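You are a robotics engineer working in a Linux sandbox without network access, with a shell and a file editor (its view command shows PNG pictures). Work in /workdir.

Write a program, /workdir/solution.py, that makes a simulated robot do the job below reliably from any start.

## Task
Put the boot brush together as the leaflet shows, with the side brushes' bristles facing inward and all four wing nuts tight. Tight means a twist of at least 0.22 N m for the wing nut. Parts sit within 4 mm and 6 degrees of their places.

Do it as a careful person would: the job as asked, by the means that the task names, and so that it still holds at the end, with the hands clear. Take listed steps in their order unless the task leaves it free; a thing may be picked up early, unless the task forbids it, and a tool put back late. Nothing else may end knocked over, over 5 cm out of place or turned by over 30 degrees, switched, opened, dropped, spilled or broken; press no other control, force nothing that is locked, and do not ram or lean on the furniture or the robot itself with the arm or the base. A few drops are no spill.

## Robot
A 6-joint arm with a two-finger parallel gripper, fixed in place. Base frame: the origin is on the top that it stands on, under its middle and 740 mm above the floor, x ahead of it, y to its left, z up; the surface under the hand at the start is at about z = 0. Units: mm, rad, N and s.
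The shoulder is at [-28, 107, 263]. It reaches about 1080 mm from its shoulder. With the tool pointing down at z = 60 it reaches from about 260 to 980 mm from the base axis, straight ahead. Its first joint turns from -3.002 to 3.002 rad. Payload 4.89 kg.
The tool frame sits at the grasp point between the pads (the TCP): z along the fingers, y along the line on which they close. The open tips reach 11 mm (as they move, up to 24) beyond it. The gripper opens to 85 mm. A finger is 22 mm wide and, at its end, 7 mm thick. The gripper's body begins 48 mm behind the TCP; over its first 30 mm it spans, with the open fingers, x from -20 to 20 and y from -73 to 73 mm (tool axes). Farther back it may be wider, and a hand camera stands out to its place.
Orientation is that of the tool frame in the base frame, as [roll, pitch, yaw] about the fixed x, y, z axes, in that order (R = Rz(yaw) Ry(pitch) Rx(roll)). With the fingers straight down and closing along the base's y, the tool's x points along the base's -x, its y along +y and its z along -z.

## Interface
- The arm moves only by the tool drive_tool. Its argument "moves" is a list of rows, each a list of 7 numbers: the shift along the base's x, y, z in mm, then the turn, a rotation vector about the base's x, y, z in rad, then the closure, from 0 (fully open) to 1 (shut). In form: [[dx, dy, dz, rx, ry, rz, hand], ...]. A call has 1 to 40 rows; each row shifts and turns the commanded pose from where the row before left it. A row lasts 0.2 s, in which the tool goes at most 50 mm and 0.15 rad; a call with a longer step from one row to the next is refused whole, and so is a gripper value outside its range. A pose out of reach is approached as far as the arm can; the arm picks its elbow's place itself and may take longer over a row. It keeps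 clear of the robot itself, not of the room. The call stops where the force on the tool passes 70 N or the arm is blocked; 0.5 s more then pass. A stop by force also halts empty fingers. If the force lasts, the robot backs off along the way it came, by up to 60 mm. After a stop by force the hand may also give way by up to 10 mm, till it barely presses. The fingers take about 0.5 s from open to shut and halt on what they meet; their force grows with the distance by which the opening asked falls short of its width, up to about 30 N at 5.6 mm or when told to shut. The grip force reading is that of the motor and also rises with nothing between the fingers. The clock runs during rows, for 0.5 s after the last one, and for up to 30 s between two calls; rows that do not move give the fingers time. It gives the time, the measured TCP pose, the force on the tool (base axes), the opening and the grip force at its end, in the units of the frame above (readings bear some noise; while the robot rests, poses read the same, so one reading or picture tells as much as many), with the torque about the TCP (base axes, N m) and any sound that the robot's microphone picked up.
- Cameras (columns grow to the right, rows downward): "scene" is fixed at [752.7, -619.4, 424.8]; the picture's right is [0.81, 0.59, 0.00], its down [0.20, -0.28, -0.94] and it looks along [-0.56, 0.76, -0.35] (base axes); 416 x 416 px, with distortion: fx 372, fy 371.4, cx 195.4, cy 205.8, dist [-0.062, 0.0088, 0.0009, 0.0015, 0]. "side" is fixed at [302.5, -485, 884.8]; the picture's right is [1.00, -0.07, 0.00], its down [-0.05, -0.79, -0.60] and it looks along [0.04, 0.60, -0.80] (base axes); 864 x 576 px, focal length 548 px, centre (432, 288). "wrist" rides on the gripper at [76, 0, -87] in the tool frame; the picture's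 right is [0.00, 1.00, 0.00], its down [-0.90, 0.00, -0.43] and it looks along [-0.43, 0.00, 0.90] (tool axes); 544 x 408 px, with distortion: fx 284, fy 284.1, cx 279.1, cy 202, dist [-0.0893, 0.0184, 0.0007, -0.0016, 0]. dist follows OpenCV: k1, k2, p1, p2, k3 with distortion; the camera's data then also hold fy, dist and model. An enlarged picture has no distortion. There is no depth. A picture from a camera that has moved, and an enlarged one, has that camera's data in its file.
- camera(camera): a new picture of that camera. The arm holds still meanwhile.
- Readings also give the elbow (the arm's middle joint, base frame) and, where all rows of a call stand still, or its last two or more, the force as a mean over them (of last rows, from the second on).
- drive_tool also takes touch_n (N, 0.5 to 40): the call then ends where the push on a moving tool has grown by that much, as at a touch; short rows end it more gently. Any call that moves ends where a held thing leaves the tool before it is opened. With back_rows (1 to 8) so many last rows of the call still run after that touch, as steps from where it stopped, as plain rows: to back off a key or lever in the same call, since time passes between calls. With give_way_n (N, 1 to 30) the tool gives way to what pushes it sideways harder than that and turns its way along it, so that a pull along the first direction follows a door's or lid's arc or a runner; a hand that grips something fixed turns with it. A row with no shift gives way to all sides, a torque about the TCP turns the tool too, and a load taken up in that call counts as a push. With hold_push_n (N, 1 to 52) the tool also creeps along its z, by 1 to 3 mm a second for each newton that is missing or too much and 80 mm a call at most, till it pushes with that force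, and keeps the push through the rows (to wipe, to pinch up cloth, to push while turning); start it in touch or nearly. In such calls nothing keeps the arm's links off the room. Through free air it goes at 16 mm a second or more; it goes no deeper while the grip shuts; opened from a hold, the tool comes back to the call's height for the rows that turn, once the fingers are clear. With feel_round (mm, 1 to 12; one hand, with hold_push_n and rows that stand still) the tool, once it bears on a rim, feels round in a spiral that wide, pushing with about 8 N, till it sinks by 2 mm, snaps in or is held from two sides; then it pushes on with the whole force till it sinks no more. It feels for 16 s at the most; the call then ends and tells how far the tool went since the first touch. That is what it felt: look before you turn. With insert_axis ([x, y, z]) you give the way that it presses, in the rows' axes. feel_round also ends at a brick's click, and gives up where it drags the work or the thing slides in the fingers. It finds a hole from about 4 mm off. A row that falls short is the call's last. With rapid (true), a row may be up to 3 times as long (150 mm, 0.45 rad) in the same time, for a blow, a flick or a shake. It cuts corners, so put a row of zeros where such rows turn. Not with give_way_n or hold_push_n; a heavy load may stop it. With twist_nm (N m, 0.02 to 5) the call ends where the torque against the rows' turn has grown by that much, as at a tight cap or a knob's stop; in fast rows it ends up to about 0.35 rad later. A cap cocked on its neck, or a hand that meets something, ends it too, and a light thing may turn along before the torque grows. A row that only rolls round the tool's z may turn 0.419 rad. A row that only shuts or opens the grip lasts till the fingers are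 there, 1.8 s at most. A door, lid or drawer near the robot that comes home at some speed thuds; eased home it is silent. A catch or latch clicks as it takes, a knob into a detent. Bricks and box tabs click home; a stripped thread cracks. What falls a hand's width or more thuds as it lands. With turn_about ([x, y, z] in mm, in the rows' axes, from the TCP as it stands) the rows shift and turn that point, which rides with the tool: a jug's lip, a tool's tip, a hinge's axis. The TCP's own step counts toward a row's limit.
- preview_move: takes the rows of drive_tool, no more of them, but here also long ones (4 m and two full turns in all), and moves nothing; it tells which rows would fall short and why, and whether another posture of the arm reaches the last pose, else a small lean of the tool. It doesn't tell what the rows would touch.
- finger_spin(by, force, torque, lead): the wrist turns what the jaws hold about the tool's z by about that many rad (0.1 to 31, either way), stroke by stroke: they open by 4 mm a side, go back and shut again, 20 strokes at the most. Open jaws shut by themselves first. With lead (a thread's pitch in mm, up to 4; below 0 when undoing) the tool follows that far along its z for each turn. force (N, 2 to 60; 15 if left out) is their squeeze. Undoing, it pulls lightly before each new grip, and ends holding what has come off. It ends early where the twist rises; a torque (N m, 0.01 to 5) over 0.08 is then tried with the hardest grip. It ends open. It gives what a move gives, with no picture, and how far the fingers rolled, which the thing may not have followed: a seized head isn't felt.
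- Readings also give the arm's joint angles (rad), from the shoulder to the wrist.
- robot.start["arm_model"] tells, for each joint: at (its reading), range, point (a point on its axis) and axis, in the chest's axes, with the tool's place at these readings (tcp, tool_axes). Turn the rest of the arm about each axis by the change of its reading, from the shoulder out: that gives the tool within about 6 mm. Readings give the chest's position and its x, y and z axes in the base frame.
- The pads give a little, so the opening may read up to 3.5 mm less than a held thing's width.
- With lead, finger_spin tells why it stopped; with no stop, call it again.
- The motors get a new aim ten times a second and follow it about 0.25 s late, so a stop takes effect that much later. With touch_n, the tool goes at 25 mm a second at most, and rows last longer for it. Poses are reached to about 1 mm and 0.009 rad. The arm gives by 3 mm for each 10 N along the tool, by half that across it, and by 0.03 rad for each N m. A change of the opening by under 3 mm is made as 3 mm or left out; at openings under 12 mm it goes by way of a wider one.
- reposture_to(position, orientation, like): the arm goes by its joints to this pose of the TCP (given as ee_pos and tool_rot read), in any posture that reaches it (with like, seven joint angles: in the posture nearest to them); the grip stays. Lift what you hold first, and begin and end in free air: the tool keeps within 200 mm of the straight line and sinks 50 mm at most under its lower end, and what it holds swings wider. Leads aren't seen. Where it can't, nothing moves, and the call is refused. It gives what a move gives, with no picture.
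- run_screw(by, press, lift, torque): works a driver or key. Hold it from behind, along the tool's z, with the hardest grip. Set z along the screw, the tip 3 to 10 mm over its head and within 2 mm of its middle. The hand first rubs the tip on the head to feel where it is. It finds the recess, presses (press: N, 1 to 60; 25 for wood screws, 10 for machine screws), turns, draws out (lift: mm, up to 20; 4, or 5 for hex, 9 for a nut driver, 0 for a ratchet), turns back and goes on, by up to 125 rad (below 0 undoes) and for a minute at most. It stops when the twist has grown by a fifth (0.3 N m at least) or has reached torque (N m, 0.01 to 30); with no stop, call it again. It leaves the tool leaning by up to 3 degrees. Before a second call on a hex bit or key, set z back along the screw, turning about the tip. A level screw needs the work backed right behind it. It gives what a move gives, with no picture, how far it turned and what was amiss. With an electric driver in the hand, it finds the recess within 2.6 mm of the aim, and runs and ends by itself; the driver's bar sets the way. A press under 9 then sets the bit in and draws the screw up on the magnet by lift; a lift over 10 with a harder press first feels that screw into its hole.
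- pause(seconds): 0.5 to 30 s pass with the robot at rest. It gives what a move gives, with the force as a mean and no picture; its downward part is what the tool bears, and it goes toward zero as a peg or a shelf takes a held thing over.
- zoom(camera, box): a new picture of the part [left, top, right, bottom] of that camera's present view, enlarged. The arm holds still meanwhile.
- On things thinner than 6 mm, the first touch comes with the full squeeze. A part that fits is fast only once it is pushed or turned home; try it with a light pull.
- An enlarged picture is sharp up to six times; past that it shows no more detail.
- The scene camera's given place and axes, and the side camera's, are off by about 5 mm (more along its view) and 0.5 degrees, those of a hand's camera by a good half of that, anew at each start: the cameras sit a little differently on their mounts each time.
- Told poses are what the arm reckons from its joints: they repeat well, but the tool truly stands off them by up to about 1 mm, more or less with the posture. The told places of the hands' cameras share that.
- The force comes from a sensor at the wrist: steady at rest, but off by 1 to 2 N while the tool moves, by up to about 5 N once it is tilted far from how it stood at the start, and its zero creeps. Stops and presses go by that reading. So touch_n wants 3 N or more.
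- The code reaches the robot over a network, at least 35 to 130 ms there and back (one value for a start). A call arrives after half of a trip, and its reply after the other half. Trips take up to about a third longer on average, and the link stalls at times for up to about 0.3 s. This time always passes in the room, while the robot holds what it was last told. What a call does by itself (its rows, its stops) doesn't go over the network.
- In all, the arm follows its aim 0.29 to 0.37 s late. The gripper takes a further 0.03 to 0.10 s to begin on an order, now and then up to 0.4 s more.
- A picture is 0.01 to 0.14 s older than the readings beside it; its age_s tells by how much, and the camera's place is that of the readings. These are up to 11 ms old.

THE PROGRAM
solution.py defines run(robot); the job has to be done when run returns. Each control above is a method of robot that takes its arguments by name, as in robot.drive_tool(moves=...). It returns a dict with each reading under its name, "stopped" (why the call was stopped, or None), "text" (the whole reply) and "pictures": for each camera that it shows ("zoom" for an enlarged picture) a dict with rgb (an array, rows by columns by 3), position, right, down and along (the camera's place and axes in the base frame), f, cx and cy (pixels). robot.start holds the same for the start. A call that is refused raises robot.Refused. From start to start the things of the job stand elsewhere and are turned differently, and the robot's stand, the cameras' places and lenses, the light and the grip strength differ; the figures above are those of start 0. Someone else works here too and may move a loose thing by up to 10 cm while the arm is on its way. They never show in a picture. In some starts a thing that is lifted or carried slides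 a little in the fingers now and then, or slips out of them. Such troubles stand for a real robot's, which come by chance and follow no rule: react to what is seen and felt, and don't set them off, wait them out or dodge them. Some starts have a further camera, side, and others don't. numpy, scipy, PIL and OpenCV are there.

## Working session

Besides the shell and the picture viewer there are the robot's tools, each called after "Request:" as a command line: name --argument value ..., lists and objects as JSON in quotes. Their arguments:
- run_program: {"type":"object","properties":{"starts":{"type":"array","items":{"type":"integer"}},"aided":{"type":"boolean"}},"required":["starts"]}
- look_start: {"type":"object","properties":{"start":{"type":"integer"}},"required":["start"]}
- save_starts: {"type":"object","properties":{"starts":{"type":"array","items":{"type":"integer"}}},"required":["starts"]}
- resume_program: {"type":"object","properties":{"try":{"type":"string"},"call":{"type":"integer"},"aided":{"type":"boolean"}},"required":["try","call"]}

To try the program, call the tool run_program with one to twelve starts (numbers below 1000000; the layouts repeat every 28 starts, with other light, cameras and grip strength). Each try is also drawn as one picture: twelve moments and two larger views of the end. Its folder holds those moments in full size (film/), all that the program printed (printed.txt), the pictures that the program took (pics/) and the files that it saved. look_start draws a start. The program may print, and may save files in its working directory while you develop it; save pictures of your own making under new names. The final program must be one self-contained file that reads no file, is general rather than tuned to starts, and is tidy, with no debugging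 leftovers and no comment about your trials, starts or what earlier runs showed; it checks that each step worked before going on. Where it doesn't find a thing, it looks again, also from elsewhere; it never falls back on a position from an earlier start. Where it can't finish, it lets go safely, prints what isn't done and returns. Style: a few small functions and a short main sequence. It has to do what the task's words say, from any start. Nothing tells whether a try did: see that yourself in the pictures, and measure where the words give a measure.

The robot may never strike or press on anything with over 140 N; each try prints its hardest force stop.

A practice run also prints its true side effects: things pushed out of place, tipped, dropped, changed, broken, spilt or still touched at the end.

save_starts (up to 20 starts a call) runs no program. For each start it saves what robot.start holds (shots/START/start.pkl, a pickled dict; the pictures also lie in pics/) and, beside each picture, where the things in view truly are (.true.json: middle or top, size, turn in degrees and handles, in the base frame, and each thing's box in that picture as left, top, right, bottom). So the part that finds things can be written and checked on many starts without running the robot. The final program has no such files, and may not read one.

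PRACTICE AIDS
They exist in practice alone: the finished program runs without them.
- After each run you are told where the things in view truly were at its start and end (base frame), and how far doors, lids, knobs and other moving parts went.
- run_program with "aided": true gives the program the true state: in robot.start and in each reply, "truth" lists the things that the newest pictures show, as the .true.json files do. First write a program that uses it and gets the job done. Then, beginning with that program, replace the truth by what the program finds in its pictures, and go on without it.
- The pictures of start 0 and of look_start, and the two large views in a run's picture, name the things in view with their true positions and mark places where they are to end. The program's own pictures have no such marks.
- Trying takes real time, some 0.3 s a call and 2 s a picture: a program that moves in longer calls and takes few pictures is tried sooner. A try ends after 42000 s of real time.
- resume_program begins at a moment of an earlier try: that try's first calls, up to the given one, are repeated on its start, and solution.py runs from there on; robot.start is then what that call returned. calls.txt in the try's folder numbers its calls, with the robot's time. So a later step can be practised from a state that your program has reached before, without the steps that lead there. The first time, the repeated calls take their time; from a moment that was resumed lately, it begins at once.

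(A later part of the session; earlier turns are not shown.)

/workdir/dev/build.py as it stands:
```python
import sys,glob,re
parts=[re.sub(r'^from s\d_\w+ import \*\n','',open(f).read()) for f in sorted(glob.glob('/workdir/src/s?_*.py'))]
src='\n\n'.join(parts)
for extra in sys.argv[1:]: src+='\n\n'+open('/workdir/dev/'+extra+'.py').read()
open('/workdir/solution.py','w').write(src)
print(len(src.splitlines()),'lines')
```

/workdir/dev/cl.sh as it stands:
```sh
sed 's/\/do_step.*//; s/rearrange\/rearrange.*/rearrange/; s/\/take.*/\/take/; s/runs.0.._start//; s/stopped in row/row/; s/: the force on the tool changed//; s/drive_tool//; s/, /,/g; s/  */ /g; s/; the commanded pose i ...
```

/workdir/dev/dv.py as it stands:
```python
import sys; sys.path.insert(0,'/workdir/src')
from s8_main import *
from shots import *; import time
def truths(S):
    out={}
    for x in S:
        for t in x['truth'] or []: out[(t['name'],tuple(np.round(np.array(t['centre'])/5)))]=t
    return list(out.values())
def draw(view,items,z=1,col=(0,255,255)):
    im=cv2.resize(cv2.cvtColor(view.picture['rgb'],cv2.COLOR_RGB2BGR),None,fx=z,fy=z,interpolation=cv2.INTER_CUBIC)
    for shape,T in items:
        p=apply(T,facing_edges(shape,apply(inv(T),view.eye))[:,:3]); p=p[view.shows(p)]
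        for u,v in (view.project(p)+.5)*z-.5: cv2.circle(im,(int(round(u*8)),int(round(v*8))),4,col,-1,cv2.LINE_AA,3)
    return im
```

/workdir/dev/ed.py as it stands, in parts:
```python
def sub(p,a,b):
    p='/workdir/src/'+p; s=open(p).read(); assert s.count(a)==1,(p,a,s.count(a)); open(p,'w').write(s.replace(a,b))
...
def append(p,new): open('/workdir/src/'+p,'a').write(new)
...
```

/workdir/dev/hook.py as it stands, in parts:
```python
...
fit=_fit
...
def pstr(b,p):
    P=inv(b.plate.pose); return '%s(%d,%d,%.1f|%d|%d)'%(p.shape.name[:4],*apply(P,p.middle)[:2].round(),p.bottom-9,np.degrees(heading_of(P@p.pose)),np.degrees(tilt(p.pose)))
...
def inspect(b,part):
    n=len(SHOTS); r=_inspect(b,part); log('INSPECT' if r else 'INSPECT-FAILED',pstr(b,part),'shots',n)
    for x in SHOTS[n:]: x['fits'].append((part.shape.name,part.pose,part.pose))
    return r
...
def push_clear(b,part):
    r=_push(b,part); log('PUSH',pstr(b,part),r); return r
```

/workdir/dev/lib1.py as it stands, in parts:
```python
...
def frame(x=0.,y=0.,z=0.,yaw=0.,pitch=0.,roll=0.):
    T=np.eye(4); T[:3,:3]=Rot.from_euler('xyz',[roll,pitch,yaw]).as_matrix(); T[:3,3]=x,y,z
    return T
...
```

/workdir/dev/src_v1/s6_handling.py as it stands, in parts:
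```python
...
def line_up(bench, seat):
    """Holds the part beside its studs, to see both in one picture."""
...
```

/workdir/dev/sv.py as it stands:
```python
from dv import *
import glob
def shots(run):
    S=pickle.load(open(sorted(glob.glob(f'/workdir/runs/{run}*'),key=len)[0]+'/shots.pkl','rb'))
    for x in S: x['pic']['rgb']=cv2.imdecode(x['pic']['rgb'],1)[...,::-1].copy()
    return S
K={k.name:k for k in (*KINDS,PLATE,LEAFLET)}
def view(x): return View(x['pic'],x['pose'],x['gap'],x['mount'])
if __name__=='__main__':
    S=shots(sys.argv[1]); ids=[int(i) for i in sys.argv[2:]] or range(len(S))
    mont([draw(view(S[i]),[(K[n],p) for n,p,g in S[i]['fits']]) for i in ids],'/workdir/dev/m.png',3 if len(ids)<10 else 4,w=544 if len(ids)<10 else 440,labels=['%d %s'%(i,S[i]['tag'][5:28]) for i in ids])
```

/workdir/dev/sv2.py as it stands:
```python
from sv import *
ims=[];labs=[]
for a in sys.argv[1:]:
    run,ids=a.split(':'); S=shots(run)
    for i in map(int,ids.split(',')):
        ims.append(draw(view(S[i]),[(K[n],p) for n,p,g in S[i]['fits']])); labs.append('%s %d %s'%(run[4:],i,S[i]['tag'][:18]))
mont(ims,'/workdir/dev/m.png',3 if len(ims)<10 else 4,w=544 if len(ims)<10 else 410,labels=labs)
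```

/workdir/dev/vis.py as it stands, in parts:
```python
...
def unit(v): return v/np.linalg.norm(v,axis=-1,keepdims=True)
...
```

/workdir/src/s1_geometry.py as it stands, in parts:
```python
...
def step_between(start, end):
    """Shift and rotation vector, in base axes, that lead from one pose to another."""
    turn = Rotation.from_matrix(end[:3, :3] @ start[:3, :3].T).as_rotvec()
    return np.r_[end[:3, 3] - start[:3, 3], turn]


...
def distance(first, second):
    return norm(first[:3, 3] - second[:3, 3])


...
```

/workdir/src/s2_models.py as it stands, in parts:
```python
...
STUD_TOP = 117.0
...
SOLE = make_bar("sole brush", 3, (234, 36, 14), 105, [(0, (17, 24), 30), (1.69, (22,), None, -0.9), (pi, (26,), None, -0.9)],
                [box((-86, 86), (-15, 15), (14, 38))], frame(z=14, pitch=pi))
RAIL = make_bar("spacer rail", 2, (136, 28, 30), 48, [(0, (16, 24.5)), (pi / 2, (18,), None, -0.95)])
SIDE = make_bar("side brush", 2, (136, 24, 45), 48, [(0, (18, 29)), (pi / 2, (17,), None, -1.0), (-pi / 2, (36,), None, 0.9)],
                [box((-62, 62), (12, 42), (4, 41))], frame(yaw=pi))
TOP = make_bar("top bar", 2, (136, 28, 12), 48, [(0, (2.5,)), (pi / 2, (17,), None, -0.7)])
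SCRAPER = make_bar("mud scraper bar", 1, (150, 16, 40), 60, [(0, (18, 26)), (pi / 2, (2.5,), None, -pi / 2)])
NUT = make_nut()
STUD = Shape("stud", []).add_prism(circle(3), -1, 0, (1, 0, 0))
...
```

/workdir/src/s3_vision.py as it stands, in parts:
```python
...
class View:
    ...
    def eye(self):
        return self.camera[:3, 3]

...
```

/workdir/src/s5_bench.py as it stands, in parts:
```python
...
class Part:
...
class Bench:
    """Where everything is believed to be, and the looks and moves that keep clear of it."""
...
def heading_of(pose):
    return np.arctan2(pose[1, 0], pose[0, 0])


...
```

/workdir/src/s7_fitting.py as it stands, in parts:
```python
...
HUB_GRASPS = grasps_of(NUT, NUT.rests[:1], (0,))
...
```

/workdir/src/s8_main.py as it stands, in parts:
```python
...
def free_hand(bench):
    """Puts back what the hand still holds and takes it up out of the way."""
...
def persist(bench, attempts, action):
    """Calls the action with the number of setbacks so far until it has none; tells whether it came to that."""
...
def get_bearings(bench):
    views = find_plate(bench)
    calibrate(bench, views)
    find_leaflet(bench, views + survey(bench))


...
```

```bash
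cd /workdir; cat src/s4_arm.py src/s6_handling.py
```

```text
from s3_vision import *
# ---------------------------------------------------------------- the arm

SHOULDER = np.array([60.0, 0.0, 263.0])
ROBOT_BODY = np.array([box((-120, 152), (-210, 135), (0, 100)), box((-5, 125), (-65, 65), (0, 330))])
NORMAL, FLIPPED = 1, -1


class Setback(Exception):
    """A step did not work; a fresh attempt may."""


def arm_state(tool, posture):
    """The six joint angles for this tool pose, and a frame at the wrist whose x leads to the fourth joint."""
    axis = tool[:3, 2]
    wrist = tool[:3, 3] - 242 * axis - SHOULDER
    swing = np.arctan2(wrist[1], wrist[0]) - np.arcsin(min(1, 134 / norm(wrist[:2])))
    ahead, left, up = frame(yaw=swing)[:3, :3].T
    link = posture * unit(np.cross(left, axis))
    out, rise = (wrist + 100 * link) @ ahead, (wrist + 100 * link) @ up
    span = np.clip(np.hypot(out, rise), 40, 816.9)
    elbow = np.arccos((span ** 2 - 425 ** 2 - 392 ** 2) / (2 * 425 * 392))
    lift = np.arctan2(out, rise) - np.arccos((425 ** 2 + span ** 2 - 392 ** 2) / (2 * 425 * span))
    bend = (lift + elbow - np.arctan2(link @ up, -link @ ahead) + 1.4) % (2 * pi) - 1.4
    roll = np.arctan2(np.cross(link, tool[:3, 0]) @ axis, link @ tool[:3, 0])
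    joint = np.eye(4)
    joint[:3] = np.c_[link, left, np.cross(link, left), wrist + SHOULDER]
    return np.array([swing, lift, elbow, bend, posture * np.arccos(axis @ left), roll]), joint


def in_reach(tool, posture):
    (swing, lift, elbow, bend, wrist, roll), joint = arm_state(tool, posture)
    meets_pole = swing > 0.55 and lift < -0.22
    return (abs(swing) < 2.9 and -1 < lift < 1.9 and 0.3 < elbow < 2.75 and -1.13 < bend < 4.7 and 0.25 < abs(wrist) < 2.9
            and abs(roll) < 3.02 and norm((joint[:3, 3] - SHOULDER)[:2]) > 150 and not meets_pole)


def wrist_boxes(tool, posture):
    return np.array([tool @ box((-42, 42), (-42, 42), (-290, -170)),
                     arm_state(tool, posture)[1] @ box((55, 145), (-180, 50), (-45, 45))])


def straight(start, end, stride=40.0):
    step = step_between(start, end)
    count = int(max(norm(step[:3]) / stride, norm(step[3:]) / 0.13)) + 1
    return [stepped(start, step * k / count) for k in range(1, count + 1)]


def arc(start, end, posture, inward):
    """A swing about the first joint, drawn inward on its way, that turns the last joint within its range."""
    change = arm_state(end, posture)[0] - arm_state(start, posture)[0]
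    spin = change[0] - change[5]
    rest = step_between(start, frame(yaw=-spin) @ end)[3:]
    first, last = (np.array([np.arctan2(y, x), np.hypot(x, y), z]) for x, y, z in (p[:3, 3] - SHOULDER for p in (start, end)))
    length = norm((last - first) * [max(first[1], last[1]), 1, 1]) + pi * abs(inward)
    count, path = int(max(length / 40, (abs(spin) + norm(rest)) / 0.13)) + 1, []
    for share in np.arange(1, count + 1) / count:
        angle, radius, height = first + (last - first) * share - [0, inward * np.sin(pi * share), 0]
        path.append(frame(yaw=spin * share) @ nudge([0, 0, 0, *rest * share]) @ start)
        path[-1][:3, 3] = SHOULDER + [radius * np.cos(angle), radius * np.sin(angle), height]
    return path


class Arm:
    """The robot's controls in terms of poses. `aim` is the commanded pose, `pose` the measured one."""

    def __init__(self, robot):
        self.robot, self.opening = robot, 85.0
        self.read(robot.start)
        self.aim = self.pose

    def read(self, reply):
        self.pose = frame(*reply["ee_pos"], *reply["tool_rot"][::-1])
        self.posture = NORMAL if reply["joint angles"][5] > 0 else FLIPPED
        self.gap, self.twist, self.stopped = reply["finger_gap"], reply["wrist_torque"][2], reply["stopped"]
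        return reply

    def rows(self, path):
        closure = float(np.clip(1 - self.opening / 85, 0, 1))
        return [[*step_between(start, end).tolist(), closure] for start, end in zip([self.aim, *path], path)]

    def can_follow(self, path):
        path = path[::-(len(path) // 40 + 1)][::-1]
        return "every row is in reach" in self.robot.preview_move(moves=self.rows(path))["text"]

    def follow(self, path, **stops):
        """Drives along the path; tells whether it came to the end."""
        for begin in range(0, len(path), 40):
            piece = path[begin:begin + 40]
            reply = self.read(self.robot.drive_tool(moves=self.rows(piece), **stops))
            self.aim = piece[-1]
            if self.stopped or "out of reach" in reply["text"]:
                self.aim = self.pose
                return False
        return True

    def run(self, path, **stops):
        if not self.follow(path, **stops):
            raise Setback(f"a move ended early ({self.stopped or 'out of reach'})")

    def move(self, goal, **stops):
        self.run(straight(self.aim, goal), **stops)

    def feel(self, goal, force):
        """Moves slowly toward the goal, and creeps the last bit; tells whether it met something on the way."""
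        path = straight(self.aim, goal, 1.5)
        return not self.follow(path[-9::-3][::-1] + path[-8:], touch_n=force)

    def settle(self, goal, lever=20.0, within=0.4):
        """Corrects the aim until the measured pose is true to the goal at `lever` mm from the TCP."""
        self.move(goal)
        for _ in range(6):
            error = step_between(self.pose, goal)
            if norm(error[:2]) + lever * max(0, abs(error[5]) - 0.003) < within and abs(error[2]) < 1:
                return
            self.move(stepped(self.aim, 0.7 * error))

    def grip(self, opening):
        self.opening = opening
        self.follow([self.aim])
        return self.gap

    def close(self):
        """Shuts the fingers in short steps, so that nothing is flicked away."""
        while self.opening > 16 and self.gap < self.opening + 2:
            self.grip(self.opening - 4.5)
        return self.grip(0)

    def roll(self, angle, sink=0.0, stride=0.4, **stops):
        """Turns the tool about its own z, clockwise from above, while it sinks; tells whether it came to the end."""
        count = int(abs(angle) / stride) + 1
        return self.follow([self.aim @ frame(z=sink * k / count, yaw=angle * k / count) for k in range(1, count + 1)], **stops)

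    def flip(self):
        angles = np.insert(arm_state(self.aim, -self.posture)[0], 2, 0)
        self.read(self.robot.reposture_to(position=self.aim[:3, 3].tolist(), like=angles.tolist(),
                                          orientation=Rotation.from_matrix(self.aim[:3, :3]).as_euler("xyz").tolist()))
from s5_bench import *
# ---------------------------------------------------------------- picking up and putting down

def locate(bench, part, views):
    """The best pose of a part around its place, or None; a nut that fits none of its rests may lean on something."""
    shape, others, found = part.shape, bench.things(part), []
    size, cell, least = (100, 1.0, 0.45) if shape is NUT else (340, 2.0, 0.55)
    edge_map = EdgeMap(views, frame(*part.middle[:2], part.bottom + 3), (size, size), cell)
    leaning = [NUT.grounded(frame(roll=roll / 2) @ frame(yaw=0.4 * spin)) for roll in range(1, 6) for spin in range(-3, 4)]
    for attitudes, count in (([rest.pose for rest in shape.rests], 3), (leaning, 1)):
        guesses = [part.pose, *(raised(guess, -3) for turn in attitudes for guess in edge_map.candidates(shape, turn)[:count])]
        found += [fit_loose(views, shape, guess, others, 4) for guess in guesses]
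        possible = (item for item in found if could_lie_so(bench, item[1], others))
        quality, best = max(possible, key=lambda item: item[0], default=(0, part))
        if shape is not NUT or quality > 0.6:
            break
    return best.pose if quality > least else None


def inspect(bench, part):
    """Measures a part in two close views and corrects the list of loose parts; tells whether it is there."""
    views, heading = [], heading_of(part.pose)
    for sign in (-1, 1):
        if part.shape is NUT:
            bench.view_from_above(part.middle + apply(frame(yaw=heading), [0, sign * 70, 0]), 120, heading)
            views.append(bench.look(part.middle, 3))
        else:
            bench.view_from_above(part.middle + apply(frame(yaw=heading), [sign * 40, sign * 20, 0]), 150, heading + pi / 2)
            views.append(bench.look())
    bench.loose, bench.doubtful = ([other for other in parts if other is not part] for parts in (bench.loose, bench.doubtful))
    if (pose := locate(bench, part, views)) is not None:
        part.pose = pose
        bench.loose.append(part)
    return pose is not None


def grasps_of(shape, rests, leans):
    """Tool poses in the frame of a part that rests in such a way, each with the width gripped, best first."""
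    grasps, offsets = [], np.arange(-5, 6) / 7 if shape.hole else [0]
    for rest in rests:
        for offset, turn, lean, tip in product(offsets, (0, pi), leans, rest.tips):
            tips = frame(offset * shape.hole, 0, tip + 11 * abs(np.sin(lean)), turn, lean)
            cost = abs(offset) + 1.5 * abs(lean) + (tip - rest.tips[0]) / 30 + rest.width / 100
            grasps.append((cost, inv(rest.pose) @ tips @ frame(z=fingertip(rest.width)) @ DOWN, rest.width))
    return [(grasp, width) for _, grasp, width in sorted(grasps, key=lambda item: item[0])]


def way_in(tool, rise):
    """The tool pose from which the open fingers come down onto a thing, square to their closing line."""
    closing = tool[:3, 1]
    return frame(*rise * unit([0, 0, 1] - closing[2] * closing)) @ tool


def approach(bench, part, grasps, targets, most_roll=pi):
    """Chooses a grasp and a target at which the hand fits, and brings it near; returns the target or None."""
    arm, obstacles = bench.arm, bench.obstacles(part)
    failures = [sum(is_alike(part.pose @ grasp, tool) for tool in bench.failed_picks) for grasp, _ in grasps]
    grasps = [grasp for allowed in (0, 1) for grasp, count in zip(grasps, failures) if count == allowed]
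    for (play, least), posture in product(((8, 1.5), (5, 0.5), (3, -0.5)), (arm.posture, -arm.posture)):
        def usable(tool, gaps, least):
            return (all(in_reach(way_in(tool, rise), posture) for rise in (0, 60, max(60, 200 - tool[2, 3])))
                    and all(bench.room(way_in(tool, rise), gap, posture, obstacles) > least
                            for rise, gap in zip((0, 0, 25, 50), gaps[:1] + gaps[1:] * 3)))

        def first_target(grasp, width):
            return next((target for target in targets if arm_state(target @ grasp, posture)[0][5] < most_roll
                         and usable(target @ grasp, (width, width + 4), 0)), None)

        plans = ((grasp, width, first_target(grasp, width)) for grasp, width in grasps
                 if usable(part.pose @ grasp, (width, width + 2 * play), least))
        for grasp, width, target in islice((plan for plan in plans if plan[2] is not None), 5):
            if not bench.adopt(posture):
                break
            arm.grip(width + 2 * play)
            pick, place = part.pose @ grasp, target @ grasp
            up, over = (raised(tool, max(0, 190 - tool[2, 3])) for tool in (pick, place))
            route = bench.route(way_in(pick, 50))
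            if route and arm.can_follow([*route, pick, up, *arc(up, over, posture, 0), *straight(over, place)]):
                arm.run(route)
                part.grasp, part.width = grasp, width
                return target
    return None


def lift(bench, tool):
    """Lifts the held part; one that reaches under the slab of the robot's stand is first drawn out by the shortest way."""
    arm, part, low = bench.arm, bench.held, raised(tool, 12)
    if clearance(part.boxes, ROBOT_BODY).min() < 5:
        obstacles = bench.obstacles(part)
        for length, turn in product(range(8, 81, 4), range(8)):
            shift = frame(length * np.cos(turn * pi / 4), length * np.sin(turn * pi / 4))
            boxes = raised(shift @ part.boxes, 12)
            if (clearance(boxes, ROBOT_BODY).min() > 10 and clearance(boxes, obstacles).min() > 3
                    and in_reach(shift @ low, arm.posture) and bench.room(shift @ low, arm.gap, arm.posture, obstacles) > 0):
                arm.move(low)
                arm.move(shift @ low, touch_n=15)
                tool = shift @ tool
                break
    arm.move(way_in(tool, 50))


def pick_up(bench, part, slack=3.0, deeper=0.0):
    """From the pose above it: a last look, then feels down, grips and lifts."""
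    arm, shape = bench.arm, part.shape
    view = bench.look(part.middle, 3 if shape is NUT else 1)
    result = fit([view], shape, part.pose, (1.5, 1.5, 0.01, 0.002, 0.002, 0.03), 2.5, bench.things(part), frame(*part.middle))
    if result.quality < (0.4 if shape is NUT else 0.5):
        raise Setback(f"the {shape.name} has moved")
    part.pose = result.pose
    tool = part.pose @ part.grasp
    bench.failed_picks.append(tool)
    arm.settle(way_in(tool, 45), within=0.8)
    if arm.feel(raised(tool, -deeper), 5):
        if arm.pose[2, 3] > tool[2, 3] + 3:
            raise Setback(f"the fingers met something beside the {shape.name}")
        tool = raised(tool, arm.pose[2, 3] - tool[2, 3] + fingertip(part.width) - fingertip(arm.gap) + 0.3)
    arm.settle(tool, within=0.6)
    if abs(arm.close() - part.width) > slack or arm.gap < 2:
        raise Setback(f"the fingers missed the {shape.name}")
    part.grasp = part.grasp @ nudge(step_between(np.eye(4), inv(part.pose @ part.grasp) @ arm.pose) * [1, 0, 1, 0, 1, 0])
    bench.held, part.width = part, arm.gap
    lift(bench, tool)
    bench.failed_picks.pop()


def let_go(bench):
    arm, part = bench.arm, bench.held
    part.pose, bench.held = arm.pose @ inv(part.grasp), None
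    arm.grip(part.width + 5)
    arm.feel(way_in(arm.aim, 25), 15)
    arm.move(way_in(arm.aim, 35))


def set_down(bench, target):
    arm, tool = bench.arm, target @ bench.held.grasp
    if not bench.go(raised(tool, 45)):
        raise Setback("there is no clear way to a free place")
    arm.feel(raised(tool, -12), 4)
    arm.move(raised(arm.aim, 2 * abs(tool[2, 1])))
    let_go(bench)


def is_handy(spot):
    """Whether the hand can come down onto this spot in both of the wrist's postures."""
    return all(any(in_reach(spot @ frame(z=height, yaw=yaw) @ DOWN, posture) for yaw in (0, pi))
               for height, posture in product((30, 190), (NORMAL, FLIPPED)))


def free_places(bench, part, turn):
    """Poses on the board, untried, handy and near ones first, at which the part, so turned, is well apart from the others.

    Failing that, an upright bar may lie across the sole brushes, and the scraper across a top bar, where the hand can lie level.
    """
    others, pose = np.concatenate([other.boxes for other in bench.things(part)]), raised(part.shape.grounded(turn), 2)
    spots = sorted((bench.board @ frame(x, y) for x in range(-320, 321, 40) for y in (-155, -100, -45, 10, 60)),
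                   key=lambda spot: (any(distance(spot, place) < 70 for place in part.places_tried),
                                     not is_handy(spot), distance(spot, part.pose)))
    poses = [spot @ frame(yaw=yaw * pi / 4) @ pose for spot in spots for yaw in range(8)]
    perches = [bar.pose @ frame(z=TOP.height) for bar in bench.fitted if bar.shape is TOP and part.shape is SCRAPER]
    if part.shape is not NUT and len(bench.fitted) > 1 and tilt(turn) < 0.1:
        perches.append(bench.plate.pose @ frame(0, 30, BRISTLE_TOP))
    return ([pose for pose in poses if clearance(pose @ part.shape.boxes, others).min() > 45]
            + [perch @ frame(yaw=yaw) @ pose for perch in perches for yaw in (pi / 2, -pi / 2)])


def wing_tip_grasps(nut):
    """Grasps on the wing tips of a lying nut, and how it is turned once the hand has leaned over with it."""
    top, wings = nut.pose[:3, 2], nut.pose[:3, 0]
    level = frame(*apply(nut.pose, [0, 0, 16]), np.arctan2(top[1], top[0]))
    roll = 0.4 * wings[2] * np.sign(wings @ level[:3, 1])
    hold, depth = level @ frame(roll=roll), level[2, 3] - nut.bottom - 32 * abs(roll) - 1
    grasps = [inv(nut.pose) @ hold @ frame(corner, 0, -depth, pitch=lean) @ frame(-11, 0, fingertip(41), pi) @ DOWN
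              for lean, corner in ((0.2, 4.5), (0, 12), (0.35, 3))]
    return [(grasp, 41) for grasp in grasps], frame(pitch=-1.15) @ inv(hold) @ nut.pose


def ways_to_move(part):
    """Grasps, the part's turn when it is set down and how much deeper to feel: first those that stand it up."""
    shape, rest = part.shape, part.rest
    if shape is NUT and rest is not shape.rests[0]:
        yield *wing_tip_grasps(part), 3.0
    if rest.tip_over:
        yield grasps_of(shape, [rest], (0, 0.4, -0.4, 0.8, -0.8)), frame(roll=rest.tip_over) @ rest.pose, 0.0
    lying = part.pose if shape is NUT else rest.pose
    turns = [frame(yaw=k * pi / 8) @ lying for k in range(8 if shape is NUT else 1)]
    height = np.ptp(apply(lying, shape.hull)[:, 2])
    square = [shape.resting(turn, (1.5, 0.3 * height)) for turn in turns] if shape is NUT else [rest]
    yield grasps_of(shape, square, (0, 0.3, -0.3, 0.6, -0.6, 0.9, -0.9)), lying, 0.0
    for slant in (0.25, 0.45, 0.6):
        slanted = [shape.resting(frame(roll=roll) @ turn, (0.5 * height, 0.68 * height))
                   for roll, turn in product((-slant, slant), turns)]
        yield grasps_of(shape, slanted, (0, 0.3, -0.3)), lying, 0.0


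def rearrange(bench, part):
    """Takes a part to a free place, turning it toward upright if the hand has room; tells whether that worked."""
    for grasps, turn, deeper in ways_to_move(part):
        if (target := approach(bench, part, grasps, free_places(bench, part, turn))) is not None:
            pick_up(bench, part, 30, deeper)
            set_down(bench, target)
            part.places_tried.append(target)
            placed = Part(part.shape, target)
            part.pose = frame(*placed.middle[:2], placed.bottom - 2) @ part.shape.grounded(part.pose)
            return True
    return False


def freeing_pushes(bench, part, posture):
    """Frames at the part's rear with x along a clear way that keeps it on the board, and how far it must go to be gripped."""
    obstacles, grasps = bench.obstacles(part), next(ways_to_move(part))[0]
    tightest = min(1, clearance(raised(part.boxes, 4), obstacles).min())
    for length, turn in product((30, 55, 80), range(0, 8, 1 if part.shape is NUT else 2)):
        way = frame(*part.middle[:2], part.bottom, heading_of(part.pose) + turn * pi / 4)
        shifts = [frame(*share * length * way[:3, 0]) for share in (0.3, 0.6, 1)]
        before, after = (abs(apply(inv(bench.board) @ shift, part.middle)[:2] + [0, 40]) for shift in (np.eye(4), shifts[-1]))
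        tools = ((shifts[-1] @ part.pose @ grasp, width + 20) for grasp, width in grasps)
        if ((after < np.maximum(before + 5, (355, 125))).all()
                and all(clearance(raised(shift @ part.boxes, 4), obstacles).min() > tightest - 1 for shift in shifts)
                and any(in_reach(tool, posture) and bench.room(tool, gap, posture, obstacles) > 1.5 for tool, gap in tools)):
            yield way @ frame(apply(inv(way) @ part.pose, part.shape.hull)[:, 0].min()), length


def push_clear(bench, part):
    """Pushes a hemmed-in part away from its neighbours with the shut fingers; tells whether there was a way to."""
    arm, others, everything = bench.arm, bench.obstacles(part), bench.obstacles()
    for posture in (arm.posture, -arm.posture):
        for rear, length in freeing_pushes(bench, part, posture):
            for tip, yaw, lean in product((4, 16), (0, pi, pi / 2, -pi / 2), (0, 0.3, -0.3)):
                start, end = (rear @ frame(x, 0, tip + 11 * abs(lean), yaw, lean) @ frame(z=fingertip(0)) @ DOWN
                              for x in (-19, length - 9))
                checks = [(raised(start, rise), everything) for rise in (0, 25, 60)]
                checks += [(tool, others) for tool in (*straight(start, end, 20), raised(end, 25), raised(end, 60))]
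                if (all(in_reach(tool, posture) and bench.room(tool, 0, posture, near) > 1.5 for tool, near in checks)
                        and tip < 1.5 * (part.middle[2] - part.bottom) and bench.adopt(posture)):
                    arm.grip(0)
                    if bench.go(raised(start, 60)):
                        if not arm.feel(start, 5):
                            arm.feel(end, 10)
                            arm.move(frame(*-5 * rear[:3, 0]) @ arm.aim)
                        arm.move(raised(arm.aim, 60))
                        return True
    return False


def make_room(bench, part):
    """Moves the part, or else the nearest of its neighbours that can be moved; tells whether one could."""
    def gap(other):
        return clearance(part.boxes, other.boxes).min()

    neighbours = sorted((other for other in bench.loose if other is not part and gap(other) < 40), key=gap)
    return (rearrange(bench, part) or push_clear(bench, part)
            or any(inspect(bench, other) and (rearrange(bench, other) or push_clear(bench, other)) for other in neighbours))


def take(bench, shape, seats, grasps, most_roll=pi):
    """Picks up a part of this kind so that it can go to one of the seats; returns that seat.

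    One that lies on the work comes first, then those that stand upright, then the nearest, and last the doubtful ones.
    Nothing is pushed, and no neighbour moved, while another part of the kind can be had without that.
    """
    def rank(part):
        in_the_way = (abs(apply(inv(bench.plate.pose), part.middle)[:2]) < (150, 105)).all()
        return not in_the_way, part.rest is not shape.rests[0], distance(part.pose, targets[0])

    targets = [bench.plate.pose @ seat for seat in seats]
    listed = sorted((part for part in bench.loose if part.shape is shape), key=rank)
    doubtful = [part for part in bench.doubtful if part.shape is shape]
    for remedy, part in (*product([rearrange], listed), *product([make_room], listed + doubtful[:6])):
        for _ in range(6):
            if not inspect(bench, part):
                break
            if part.rest is shape.rests[0] and (target := approach(bench, part, grasps, targets, most_roll)) is not None:
                pick_up(bench, part)
                return inv(bench.plate.pose) @ target
            if not remedy(bench, part):
                break
    raise Setback(f"no {shape.name} can be taken")
```

```bash
cd /workdir; awk '$1>2188 && $1<2330' runs/028_start152/log.txt | sh dev/cl.sh 220; cat src/s7_fitting.py
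```

```text
2188.9 SURVEY shots 154 cpu 101 wing(-256,-21,-0.1|100|0)
2227.5 INSPECT wing(-255,-22,0.1|101|0) shots 167
2254.9 fit wing nut [169] q 0.74 d [-0.51 -0.43 0. -0. 0. 0.42] [pick_up,take]
2261.4 #1768 {t: 5} -> [130.5,393.4,38.0] F [0.3,-0.7,0.1] M [0.08,-0.01,0.01] gap 32.8 pick_up/take
2275.7 fit wing nut [170] q 0.68 d [ 0.57 -0.47 -0.05 0.02 0.12 -0.85] [measure_hold,line_up]
2275.7 fit wing nut [170] q 0.67 d [ 0.71 -0.44 -0.28 0.1 0.31 -0.86] [measure_hold,line_up]
2275.7 fit plate [170] q 0.66 d [ 0.13 1.01 0.03 -0. -0. -0.04] [measure_plate,line_up]
2275.7 fit plate [170] q 0.70 d [-2.71 0.94 0.02 -0. -0. -0.19] [measure_plate,line_up]
2275.7 fit plate [170] q 0.70 d [-2.72 0.93 0.02 -0. -0. -0.2 ] [measure_plate,line_up]
2277.1 fit wing nut [171] q 0.73 d [-0.67 0.1 -0.02 0.19 0.62 0.55] [measure_hold,start_thread]
2277.1 fit wing nut [171] q 0.75 d [-0.78 0.18 0.02 0.78 1.22 0.44] [measure_hold,start_thread]
2277.1 fit stud [171] q 0.02 d [ 0.02 -0.04 0. -0. -0. 0. ] [measure_stud,start_thread]
2284.9 #1791 {t: 5} -> row 6 [444.7,200.6,153.3] F [0.3,-0.4,0.5] M [0.04,-0.03,0.02] gap 16.9 start_thread/fit_nut
2291.5 #1792 {twist_nm: 0.25} -> [446.1,201.6,153.0] F [3.9,-2.8,-0.1] M [0.03,-0.03,0.0] gap 16.1 start_thread/fit_nut
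2292.9 #1793 {t: 5} -> [444.9,202.2,157.8] F [0.5,-0.4,0.0] M [0.03,0.01,0.0] gap 16.1 start_thread/fit_nut
2301.2 fit wing nut [172] q 0.35 d [-0.58 -0.31 -0.06 0.13 -0.16 -3.65] [measure_hold,line_up]
2301.2 fit wing nut [172] q 0.41 d [ -0.77 1.51 0.99 -0.35 -1.5 -18.69] [measure_hold,line_up]
2301.2 fit plate [172] q 0.70 d [-0.24 0.24 0.01 -0. -0. 0.07] [measure_plate,line_up]
2301.2 fit plate [172] q 0.70 d [-0.25 0.25 0.02 -0. -0. 0.09] [measure_plate,line_up]
2301.2 fit plate [172] q 0.70 d [-0.25 0.26 0.02 -0. -0. 0.1 ] [measure_plate,line_up]
2302.9 fit wing nut [173] q 0.36 d [-0.03 -0.55 -0.04 0.16 -0.47 -1.66] [measure_hold,start_thread]
2302.9 fit wing nut [173] q 0.64 d [ 0.87 -1.5 -0.43 0.8 -1.5 -5.72] [measure_hold,start_thread]
2302.9 fit stud [173] q 0.56 d [ 1.61 0.49 -0. -0. -0. -0. ] [measure_stud,start_thread]
2303.9 #1800 {} -> [444.5,203.4,171.2] F [0.0,-0.3,-0.1] M [0.02,-0.05,0.02] gap 16.1 settle/start_thread/fit_nut
2303.9 SETBACK a move ended early (out of reach) settle/start_thread/fit_nut
2307.2 #1802 {t: 25} -> [444.7,203.5,184.8] F [0.1,-0.4,-0.6] M [0.02,-0.03,-0.01] gap 16.1 put_back/free_hand
2316.8 #1806 {t: 4} -> row 15 [512.6,130.5,36.1] F [0.7,-0.6,0.4] M [0.04,0.02,0.01] gap 16.1 set_down/put_back/free_hand
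2321.9 #1809 {t: 15} -> [512.5,130.7,61.3] F [0.0,-0.2,-0.5] M [0.01,-0.07,0.0] gap 22.1 let_go/set_down/put_back/free_hand
2327.6 #1812 {t: 20} -> [512.6,132.6,146.4] F [0.5,-0.6,-0.7] M [0.06,0.02,-0.01] gap 27.3 free_hand
from s6_handling import *
# ---------------------------------------------------------------- putting the parts on

NUT_SEAT = 109.0
LEAD = 1.25 / (2 * pi)
TIGHT = 0.45
HUB_GRASPS = grasps_of(NUT, NUT.rests[:1], (0,))


def measure_hold(bench, view):
    """Finds how the held part sits in the fingers."""
    part = bench.held
    if abs(bench.arm.gap - part.width) > 3:
        raise Setback(f"the {part.shape.name} has slipped")
    pads, spread = view.tool @ frame(z=15), (5, 1.5, 1, 0.01, 0.04, 0.1 if part.shape is NUT else 0.02)
    result = max((fit([view], part.shape, view.tool @ inv(part.grasp), np.multiply(spread, wider), reach, pivot=pads)
                  for wider, reach in ((1, 3), (3, 10))), key=lambda f: f.quality)
    if result.quality < (0.4 if part.shape is NUT else 0.5):
        raise Setback(f"the {part.shape.name} has slid in the fingers")
    part.pose, part.grasp = result.pose, inv(result.pose) @ view.tool


def line_up(bench, seat):
    """Holds the part beside its studs, if possible outside the work, to see both in one picture."""
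    for aside in sorted((-45, 45), key=lambda y: -norm(apply(seat, [0, y, 0])[:2] - [0, 90])):
        beside = bench.plate.pose @ raised(seat, STUD_TOP + 18 - seat[2, 3]) @ frame(y=aside)
        if bench.go(beside @ bench.held.grasp):
            view = bench.look()
            measure_hold(bench, view)
            return measure_plate(bench, [view])
    raise Setback("there is no clear way to the studs")


def slide_on(bench, seat):
    """Lowers the held bar over its two studs or pins; tells whether it came down to its seat."""
    arm, bar = bench.arm, bench.held
    hole = apply(seat, [bar.shape.hole, 0, 0])
    entry = min(PINS, key=lambda pin: norm(pin[:2] - hole[:2]))[2] - seat[2, 3]

    def tool(height, x=0.0, y=0.0, twist=0.0):
        return bench.plate.pose @ seat @ frame(x, y, height, twist / bar.shape.hole) @ bar.grasp

    arm.move(tool(STUD_TOP + 18 - seat[2, 3]))
    arm.move(tool(entry + 18))
    for search in [(0, 0, 0), (1.3, 0, 0), (-1.3, 0, 0), (0, 1.3, 0), (0, -1.3, 0), (0, 0, 1.3), (0, 0, -1.3)]:
        arm.settle(tool(entry + 3, *search), bar.shape.hole)
        if not arm.feel(raised(arm.aim, -10), 12):
            for force, within in ((10, 2), (20, min(12, entry - 6))):
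                arm.feel(raised(arm.aim, tool(-5)[2, 3] - arm.aim[2, 3]), force)
                if arm.pose[2, 3] < tool(within)[2, 3]:
                    return True
            break
    arm.feel(raised(arm.aim, tool(entry + 18)[2, 3] - arm.aim[2, 3]), 25)
    return False


def confirm(bench, part, seat, view):
    """Counts the part as fitted if the view shows it on its seat."""
    target = bench.plate.pose @ seat
    fits = (fit([view], part.shape, target @ frame(yaw=yaw), (1, 1, 3, 0.01, 0.03, 0.03), 3, bench.fitted)
            for yaw in (np.arange(-3, 4) / 10 if part.shape is NUT else [0]))
    result = max(fits, key=lambda f: f.quality)
    if result.quality < 0.45 or distance(result.pose, target) > 3.5:
        raise Setback(f"the {part.shape.name} is not on its seat")
    count_fitted(bench, part, seat)


def count_fitted(bench, part, seat):
    part.pose = bench.plate.pose @ seat
    bench.loose.remove(part)
    bench.fitted.append(part)


def already_on(bench, shape, seats, rise):
    """A loose part that is on the studs, no more than `rise` above one of the seats, and that seat."""
    holes = np.array([[-shape.hole, 0, 0], [shape.hole, 0, 0]])
    for part, seat in product(bench.loose, seats):
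        offset = inv(bench.plate.pose @ seat) @ part.pose
        if part.shape is shape and tilt(offset) < 0.25 and (abs(apply(offset, holes) - holes) < (3, 3, rise)).all():
            return part, seat
    return None


def shows_hole(shape, grasp):
    x, _, z = max(apply(inv(grasp), [[x, 0, shape.height] for x in (-shape.hole, shape.hole)]), key=lambda p: p[0])
    return 30 < x < 71 + 0.14 * (z + 87)


def fit_bar(bench, shape, seats):
    if found := already_on(bench, shape, seats, 3):
        return count_fitted(bench, *found)
    grasps = [grasp for grasp in grasps_of(shape, shape.rests[:1], (0, 0.2, 0.4, 0.6)) if shows_hole(shape, grasp[0])]
    seat = take(bench, shape, seats, grasps)
    bar = bench.held
    for _ in range(3):
        line_up(bench, seat)
        if slide_on(bench, seat):
            let_go(bench)
            return confirm(bench, bar, seat, bench.look())
    raise Setback(f"the {shape.name} does not go onto its studs")


def measure_stud(bench, seat, view):
    top = bench.plate.pose @ frame(*seat[:2, 3], STUD_TOP)
    result = fit([view], STUD, top, (1.5, 1.5, 0.01, 0.001, 0.001, 0.001), 1.5, [bench.held])
    if result.quality > 0.4:
        bench.move_plate(result.pose @ inv(top) @ bench.plate.pose)


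def start_thread(bench, seat):
    """Sets the held nut on its stud and turns it; lets go of it if the thread then holds against a pull."""
    arm, nut, entry = bench.arm, bench.held, STUD_TOP - NUT_SEAT

    def tool(height, turn=0.0):
        return bench.plate.pose @ seat @ frame(z=height, yaw=-turn) @ nut.grasp

    arm.settle(tool(entry + 24), 0, 0.8)
    view = bench.look(apply(bench.plate.pose @ seat, [0, 0, entry + 18]), 4)
    measure_hold(bench, view)
    measure_stud(bench, seat, view)
    arm.settle(tool(entry + 3), 0, 0.35)
    arm.feel(raised(arm.aim, -9), 5)
    height = arm.pose[2, 3] - tool(0)[2, 3] - 0.7
    arm.follow([tool(height - LEAD * turn, turn) for turn in np.linspace(0, 1.25 * pi, 30)], twist_nm=0.25)
    nut.pose = arm.pose @ inv(nut.grasp)
    if arm.feel(raised(arm.aim, 5), 5):
        bench.held = None
        arm.grip(46)
        arm.roll(-pi)
    else:
        arm.move(raised(arm.aim, 20))


def run_down(bench, nut):
    """Turns a nut in half turns, with the pads on its hub, until the twist rises; returns the grasp."""
    arm = bench.arm
    grasp = min((grasp for grasp, _ in HUB_GRASPS), key=lambda grasp: abs(step_between(nut.pose @ grasp, arm.aim)[5]))
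    for _ in range(16):
        arm.settle(nut.pose @ grasp, 0, 0.9)
        if abs(arm.grip(0) - 17) > 4:
            raise Setback("the fingers missed the wing nut's hub")
        height, turn = nut.pose[2, 3] - BOARD_TOP - NUT_SEAT, 1.2 - arm_state(arm.aim, arm.posture)[0][5]
        sink = np.clip(height, 0, LEAD * turn)
        if not arm.roll(turn, sink, 0.4 if height > 2 else 0.25, twist_nm=0.18):
            return grasp
        nut.pose = nut.pose @ frame(z=-sink, yaw=pi - turn)
        arm.grip(46)
        arm.roll(-pi)
    raise Setback("the wing nut turns without end")


def tighten(bench, nut, grasp):
    """Twists on in small steps, with the pads' edges against the wings, until two readings in a row say tight."""
    arm, twists = bench.arm, [0.0, bench.arm.twist]
    while len(twists) < 25 and min(twists[-2:]) < TIGHT:
        arm.roll(0.07 if twists[-1] < TIGHT else 0.02, stride=0.04)
        twists.append(arm.twist)
    nut.pose = arm.pose @ frame(yaw=-0.48) @ inv(grasp)
    arm.roll(-0.1)
    arm.grip(46)
    arm.move(raised(arm.aim, 30))
    if min(twists[-2:]) < TIGHT:
        raise Setback("the wing nut does not come tight")


def fit_nut(bench, shape, seats):
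    if found := already_on(bench, shape, seats, 12):
        nut, seat = found
        if (not inspect(bench, nut) or approach(bench, nut, HUB_GRASPS, [nut.pose], 0.14) is None
                or bench.arm.feel(raised(nut.pose @ nut.grasp, 2), 5)):
            raise Setback("the wing nut on the stud cannot be gripped")
    else:
        seat, nut = take(bench, shape, seats, HUB_GRASPS, -2.38), bench.held
        for _ in range(4):
            if bench.held:
                line_up(bench, seat)
                start_thread(bench, seat)
        if bench.held:
            raise Setback("the thread does not catch")
    nut.pose = frame(*(bench.plate.pose @ seat)[:2, 3], nut.pose[2, 3], heading_of(nut.pose))
    tighten(bench, nut, run_down(bench, nut))
    seat = frame(*seat[:3, 3], heading_of(inv(bench.plate.pose) @ nut.pose))
    confirm(bench, nut, seat, bench.look(apply(bench.plate.pose @ seat, [0, 0, 10]), 3))
```

```bash
cd /workdir/dev; sed -i 's/(\*KINDS,PLATE,LEAFLET)/(*KINDS,PLATE,LEAFLET,STUD)/' sv.py; python3 sv2.py 028_start152:170,171,172,173; cd ..; grep -h "fit stud" runs/0*/log.txt | awk '{print $6}' | sort -n | awk '{a[NR]=$1} END{print NR; for(i=1;i<=25;i++) printf "%s ",a[i]; print ""; print a[int(NR/2)]}'; grep -H "fit stud" runs/02*/log.txt | awk '$7<0.45 && $7>=0' | cut -c1-150 | head -30
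```

```text
88
0.02 0.27 0.30 0.30 0.31 0.34 0.35 0.36 0.37 0.38 0.39 0.39 0.41 0.41 0.42 0.43 0.44 0.44 0.44 0.44 0.46 0.46 0.47 0.47 0.48 
0.55
runs/022_start44/log.txt: 672.1 fit stud [80] q 0.42 d [-0.4  -0.06 -0.   -0.    0.   -0.  ] ['measure_stud', 'start_thread']
runs/022_start55/log.txt: 779.9 fit stud [73] q 0.44 d [ 0.09 -0.22 -0.   -0.    0.   -0.  ] ['measure_stud', 'start_thread']
runs/028_start152/log.txt: 766.5 fit stud [80] q 0.39 d [ 0.65 -0.1   0.    0.   -0.   -0.  ] ['measure_stud', 'start_thread']
runs/028_start155/log.txt: 642.2 fit stud [64] q 0.30 d [ 0.2  -0.22 -0.    0.   -0.   -0.  ] ['measure_stud', 'start_thread']
runs/028_start155/log.txt: 801.1 fit stud [70] q 0.44 d [ 0.45 -0.66 -0.    0.   -0.   -0.  ] ['measure_stud', 'start_thread']
runs/028_start159/log.txt: 944.5 fit stud [86] q 0.41 d [-0.13 -0.05 -0.   -0.    0.    0.  ] ['measure_stud', 'start_thread']
runs/028_start166/log.txt: 760.2 fit stud [80] q 0.44 d [ 0.21 -0.   -0.   -0.   -0.    0.  ] ['measure_stud', 'start_thread']
runs/028_start166/log.txt: 937.4 fit stud [86] q 0.31 d [ 0.8   0.34  0.   -0.   -0.   -0.  ] ['measure_stud', 'start_thread']
```

View /workdir/dev/m.png

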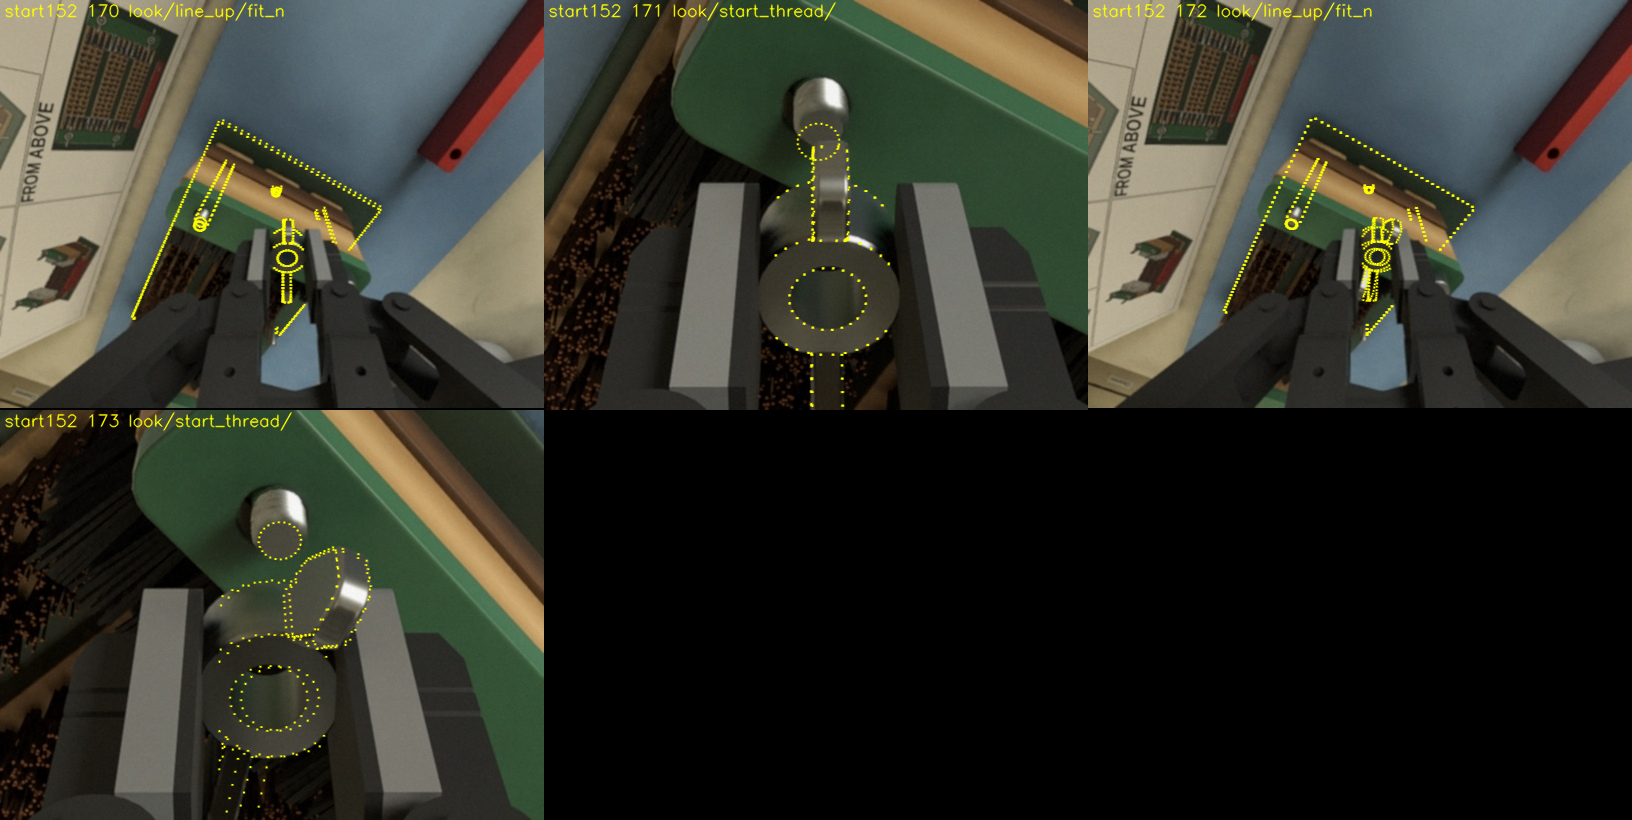

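```bash
cd /workdir/dev; cat > d22.py <<'E'
from sv import *
import os
rng=np.random.default_rng(0); rows=[]
for run in sorted(glob.glob('/workdir/runs/02[1-8]*/shots.pkl')):
    name=run.split('/')[-2]; S=shots(name)
    for i,x in enumerate(S):
        f=[f for f in x['fits'] if f[0]=='stud']
        if not f: continue
        nut=Part(NUT,[g for g in x['fits'] if g[0]=='wing nut'][-1][1]); v=view(x); top=f[0][2]
        def go(top): return [fit([v],STUD,top,(s,s,.01,.001,.001,.001),s,[nut]) for s in (1.5,4)]
        def multi(top): return max((fit([v],STUD,top@frame(a,b),(1.5,1.5,.01,.001,.001,.001),1.5,[nut]) for a,b in product((0,-2.2,2.2),repeat=2)),key=lambda f:f.quality*min(1,f.sightings/0.6))
        a,b=go(top); m=multi(top); ref=m.pose
        errs=[]
        for k in range(4):
            t=ref@frame(*3*unit(rng.normal(size=2))); c=max(go(t),key=lambda f:f.quality); d=multi(t); errs.append((distance(c.pose,ref),c.quality,distance(d.pose,ref),d.quality))
        errs=np.array(errs); rows+=list(errs)
        if distance(a.pose,m.pose)>.4 or distance(a.pose,b.pose)>.4: print(name,i,'narrow %.2f wide %.2f (%.1f) multi %.2f (%.1f) s %.2f'%(a.quality,b.quality,distance(a.pose,b.pose),m.quality,distance(a.pose,m.pose),m.sightings))
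rows=np.array(rows); print(len(rows),'wide ok',(rows[:,0]<.5).mean(),'false',((rows[:,0]>.5)&(rows[:,1]>.3)).mean(),'multi ok',(rows[:,2]<.5).mean(),'false',((rows[:,2]>.5)&(rows[:,3]>.3)).mean())
E
timeout 560 python3 d22.py
```

```text
021_start50 86 narrow 0.51 wide 0.57 (0.5) multi 0.54 (0.5) s 0.79
021_start52 73 narrow 0.42 wide 0.47 (1.4) multi 0.47 (1.6) s 0.79
022_start37 70 narrow 0.54 wide 0.39 (1.1) multi 0.54 (0.0) s 0.71
022_start37 88 narrow 0.73 wide 0.33 (2.0) multi 0.73 (0.0) s 0.75
022_start42 64 narrow 0.55 wide 0.48 (0.6) multi 0.55 (0.0) s 0.75
022_start42 70 narrow 0.46 wide 0.33 (1.5) multi 0.46 (0.0) s 0.83
022_start55 73 narrow 0.43 wide 0.47 (1.9) multi 0.46 (1.9) s 0.71
022_start55 91 narrow 0.26 wide 0.27 (0.1) multi 0.46 (4.2) s 1.00
023_start13 178 narrow 0.49 wide 0.41 (0.9) multi 0.49 (0.0) s 0.88
023_start2 116 narrow 0.35 wide 0.37 (0.1) multi 0.37 (1.3) s 1.00
023_start2 122 narrow 0.28 wide 0.39 (1.9) multi 0.45 (1.2) s 0.75
028_start152 95 narrow 0.35 wide 0.36 (1.6) multi 0.35 (0.0) s 0.79
028_start152 123 narrow 0.35 wide 0.37 (0.3) multi 0.37 (0.5) s 0.83
028_start152 171 narrow 0.02 wide 0.41 (2.2) multi 0.45 (3.0) s 0.71
028_start152 191 narrow 0.60 wide 0.46 (1.0) multi 0.60 (0.0) s 0.83
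028_start155 64 narrow 0.30 wide 0.39 (0.4) multi 0.35 (0.5) s 0.88
028_start166 80 narrow 0.42 wide 0.46 (0.5) multi 0.42 (0.0) s 0.75
028_start166 86 narrow 0.30 wide 0.38 (1.0) multi 0.36 (2.4) s 0.79
028_start166 107 narrow 0.52 wide 0.57 (1.9) multi 0.57 (2.0) s 0.67
304 wide ok 0.3815789473684211 false 0.5164473684210527 multi ok 0.8453947368421053 false 0.15460526315789475
```

```bash
cd /workdir/dev; cat ed.py; python3 - <<'E'
from ed import *
sub(F,'''    top = bench.plate.pose @ frame(*seat[:2, 3], STUD_TOP)
    result = fit([view], STUD, top, (1.5, 1.5, 0.01, 0.001, 0.001, 0.001), 1.5, [bench.held])
    if result.quality > 0.4:''','''    """Corrects the plate's place by the stud's top, which is sought farther round only if it is clearly not where expected."""
    top = bench.plate.pose @ frame(*seat[:2, 3], STUD_TOP)
    fits = [fit([view], STUD, top @ frame(x, y), (1.5, 1.5, 0.01, 0.001, 0.001, 0.001), 1.5, [bench.held])
            for x, y in product((0, -2.2, 2.2), repeat=2)]
    result = fits[0] if fits[0].quality > 0.2 else max(fits, key=lambda f: f.quality)
    if result.quality > 0.4:''')
sub(F,'''def start_thread(bench, seat):''','''def as_held(seat, nut):
    """The seat, turned by as much as the nut has turned in the fingers, so that the hand keeps its heading."""
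    return seat @ frame(yaw=-np.arctan(np.tan(heading_of(nut.grasp))))


def start_thread(bench, seat):''')
sub(F,'return bench.plate.pose @ seat @ frame(z=height, yaw=-turn) @ nut.grasp','return bench.plate.pose @ as_held(seat, nut) @ frame(z=height, yaw=-turn) @ nut.grasp')
sub(F,'''                line_up(bench, seat)
                start_thread''','''                line_up(bench, as_held(seat, nut))
                start_thread''')
E
python3 - <<'E'
import sys; sys.path.insert(0,'/workdir/src')
from s8_main import *
for g,w in HUB_GRASPS: print(round(heading_of(g),3),w)
n=Part(NUT,np.eye(4)); g=HUB_GRASPS[0][0]; n.grasp=frame(yaw=.4)@g
print(heading_of(as_held(frame(yaw=1),n)@n.grasp),heading_of(frame(yaw=1)@g))
E
cat > e16.py <<'E'
def experiment(robot):
    b=Bench(robot)
    if not persist(b,3,lambda s:get_bearings(b)): return
    print('listed',len(b.loose),'doubtful',len(b.doubtful),'mount',(step_between(np.eye(4),b.mount)*[1,1,1,57.3,57.3,57.3]).round(1))
    for shape in (RAIL,NUT,SOLE,SIDE,TOP,SCRAPER):
        part=next(p for p in b.loose if p.shape is shape)
        def test(s):
            if not inspect(b,part): print('not seen',shape.name); return
            was=pstr(b,part); r=push_clear(b,part); ok=r and inspect(b,part); print(was,r,ok,pstr(b,part))
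        persist(b,1,test)
    free_hand(b)
E
cat > e17.py <<'E'
def experiment(robot):
    b=Bench(robot)
    if not persist(b,3,lambda s:get_bearings(b)): return
    print('listed',len(b.loose),'doubtful',len(b.doubtful),'mount',(step_between(np.eye(4),b.mount)*[1,1,1,57.3,57.3,57.3]).round(1),'leaflet',(inv(b.plate.pose)@b.leaflet.pose)[:2,[0,3]].round(1).tolist())
E
cd ..; python3 dev/build.py hook e16
```

```text
def sub(p,a,b):
    p='/workdir/src/'+p; s=open(p).read(); assert s.count(a)==1,(p,a,s.count(a)); open(p,'w').write(s.replace(a,b))
def between(p,a,b,new):
    p='/workdir/src/'+p; s=open(p).read(); i=s.index(a); j=s.index(b,i) if b else len(s); open(p,'w').write(s[:i]+new+s[j:])
def append(p,new): open('/workdir/src/'+p,'a').write(new)
G,M,V,A,B,H,F,R='s1_geometry.py s2_models.py s3_vision.py s4_arm.py s5_bench.py s6_handling.py s7_fitting.py s8_main.py'.split()
3.142 16.6
-0.0 16.6
-2.141592653589793 -2.141592653589793
1486 lines
```

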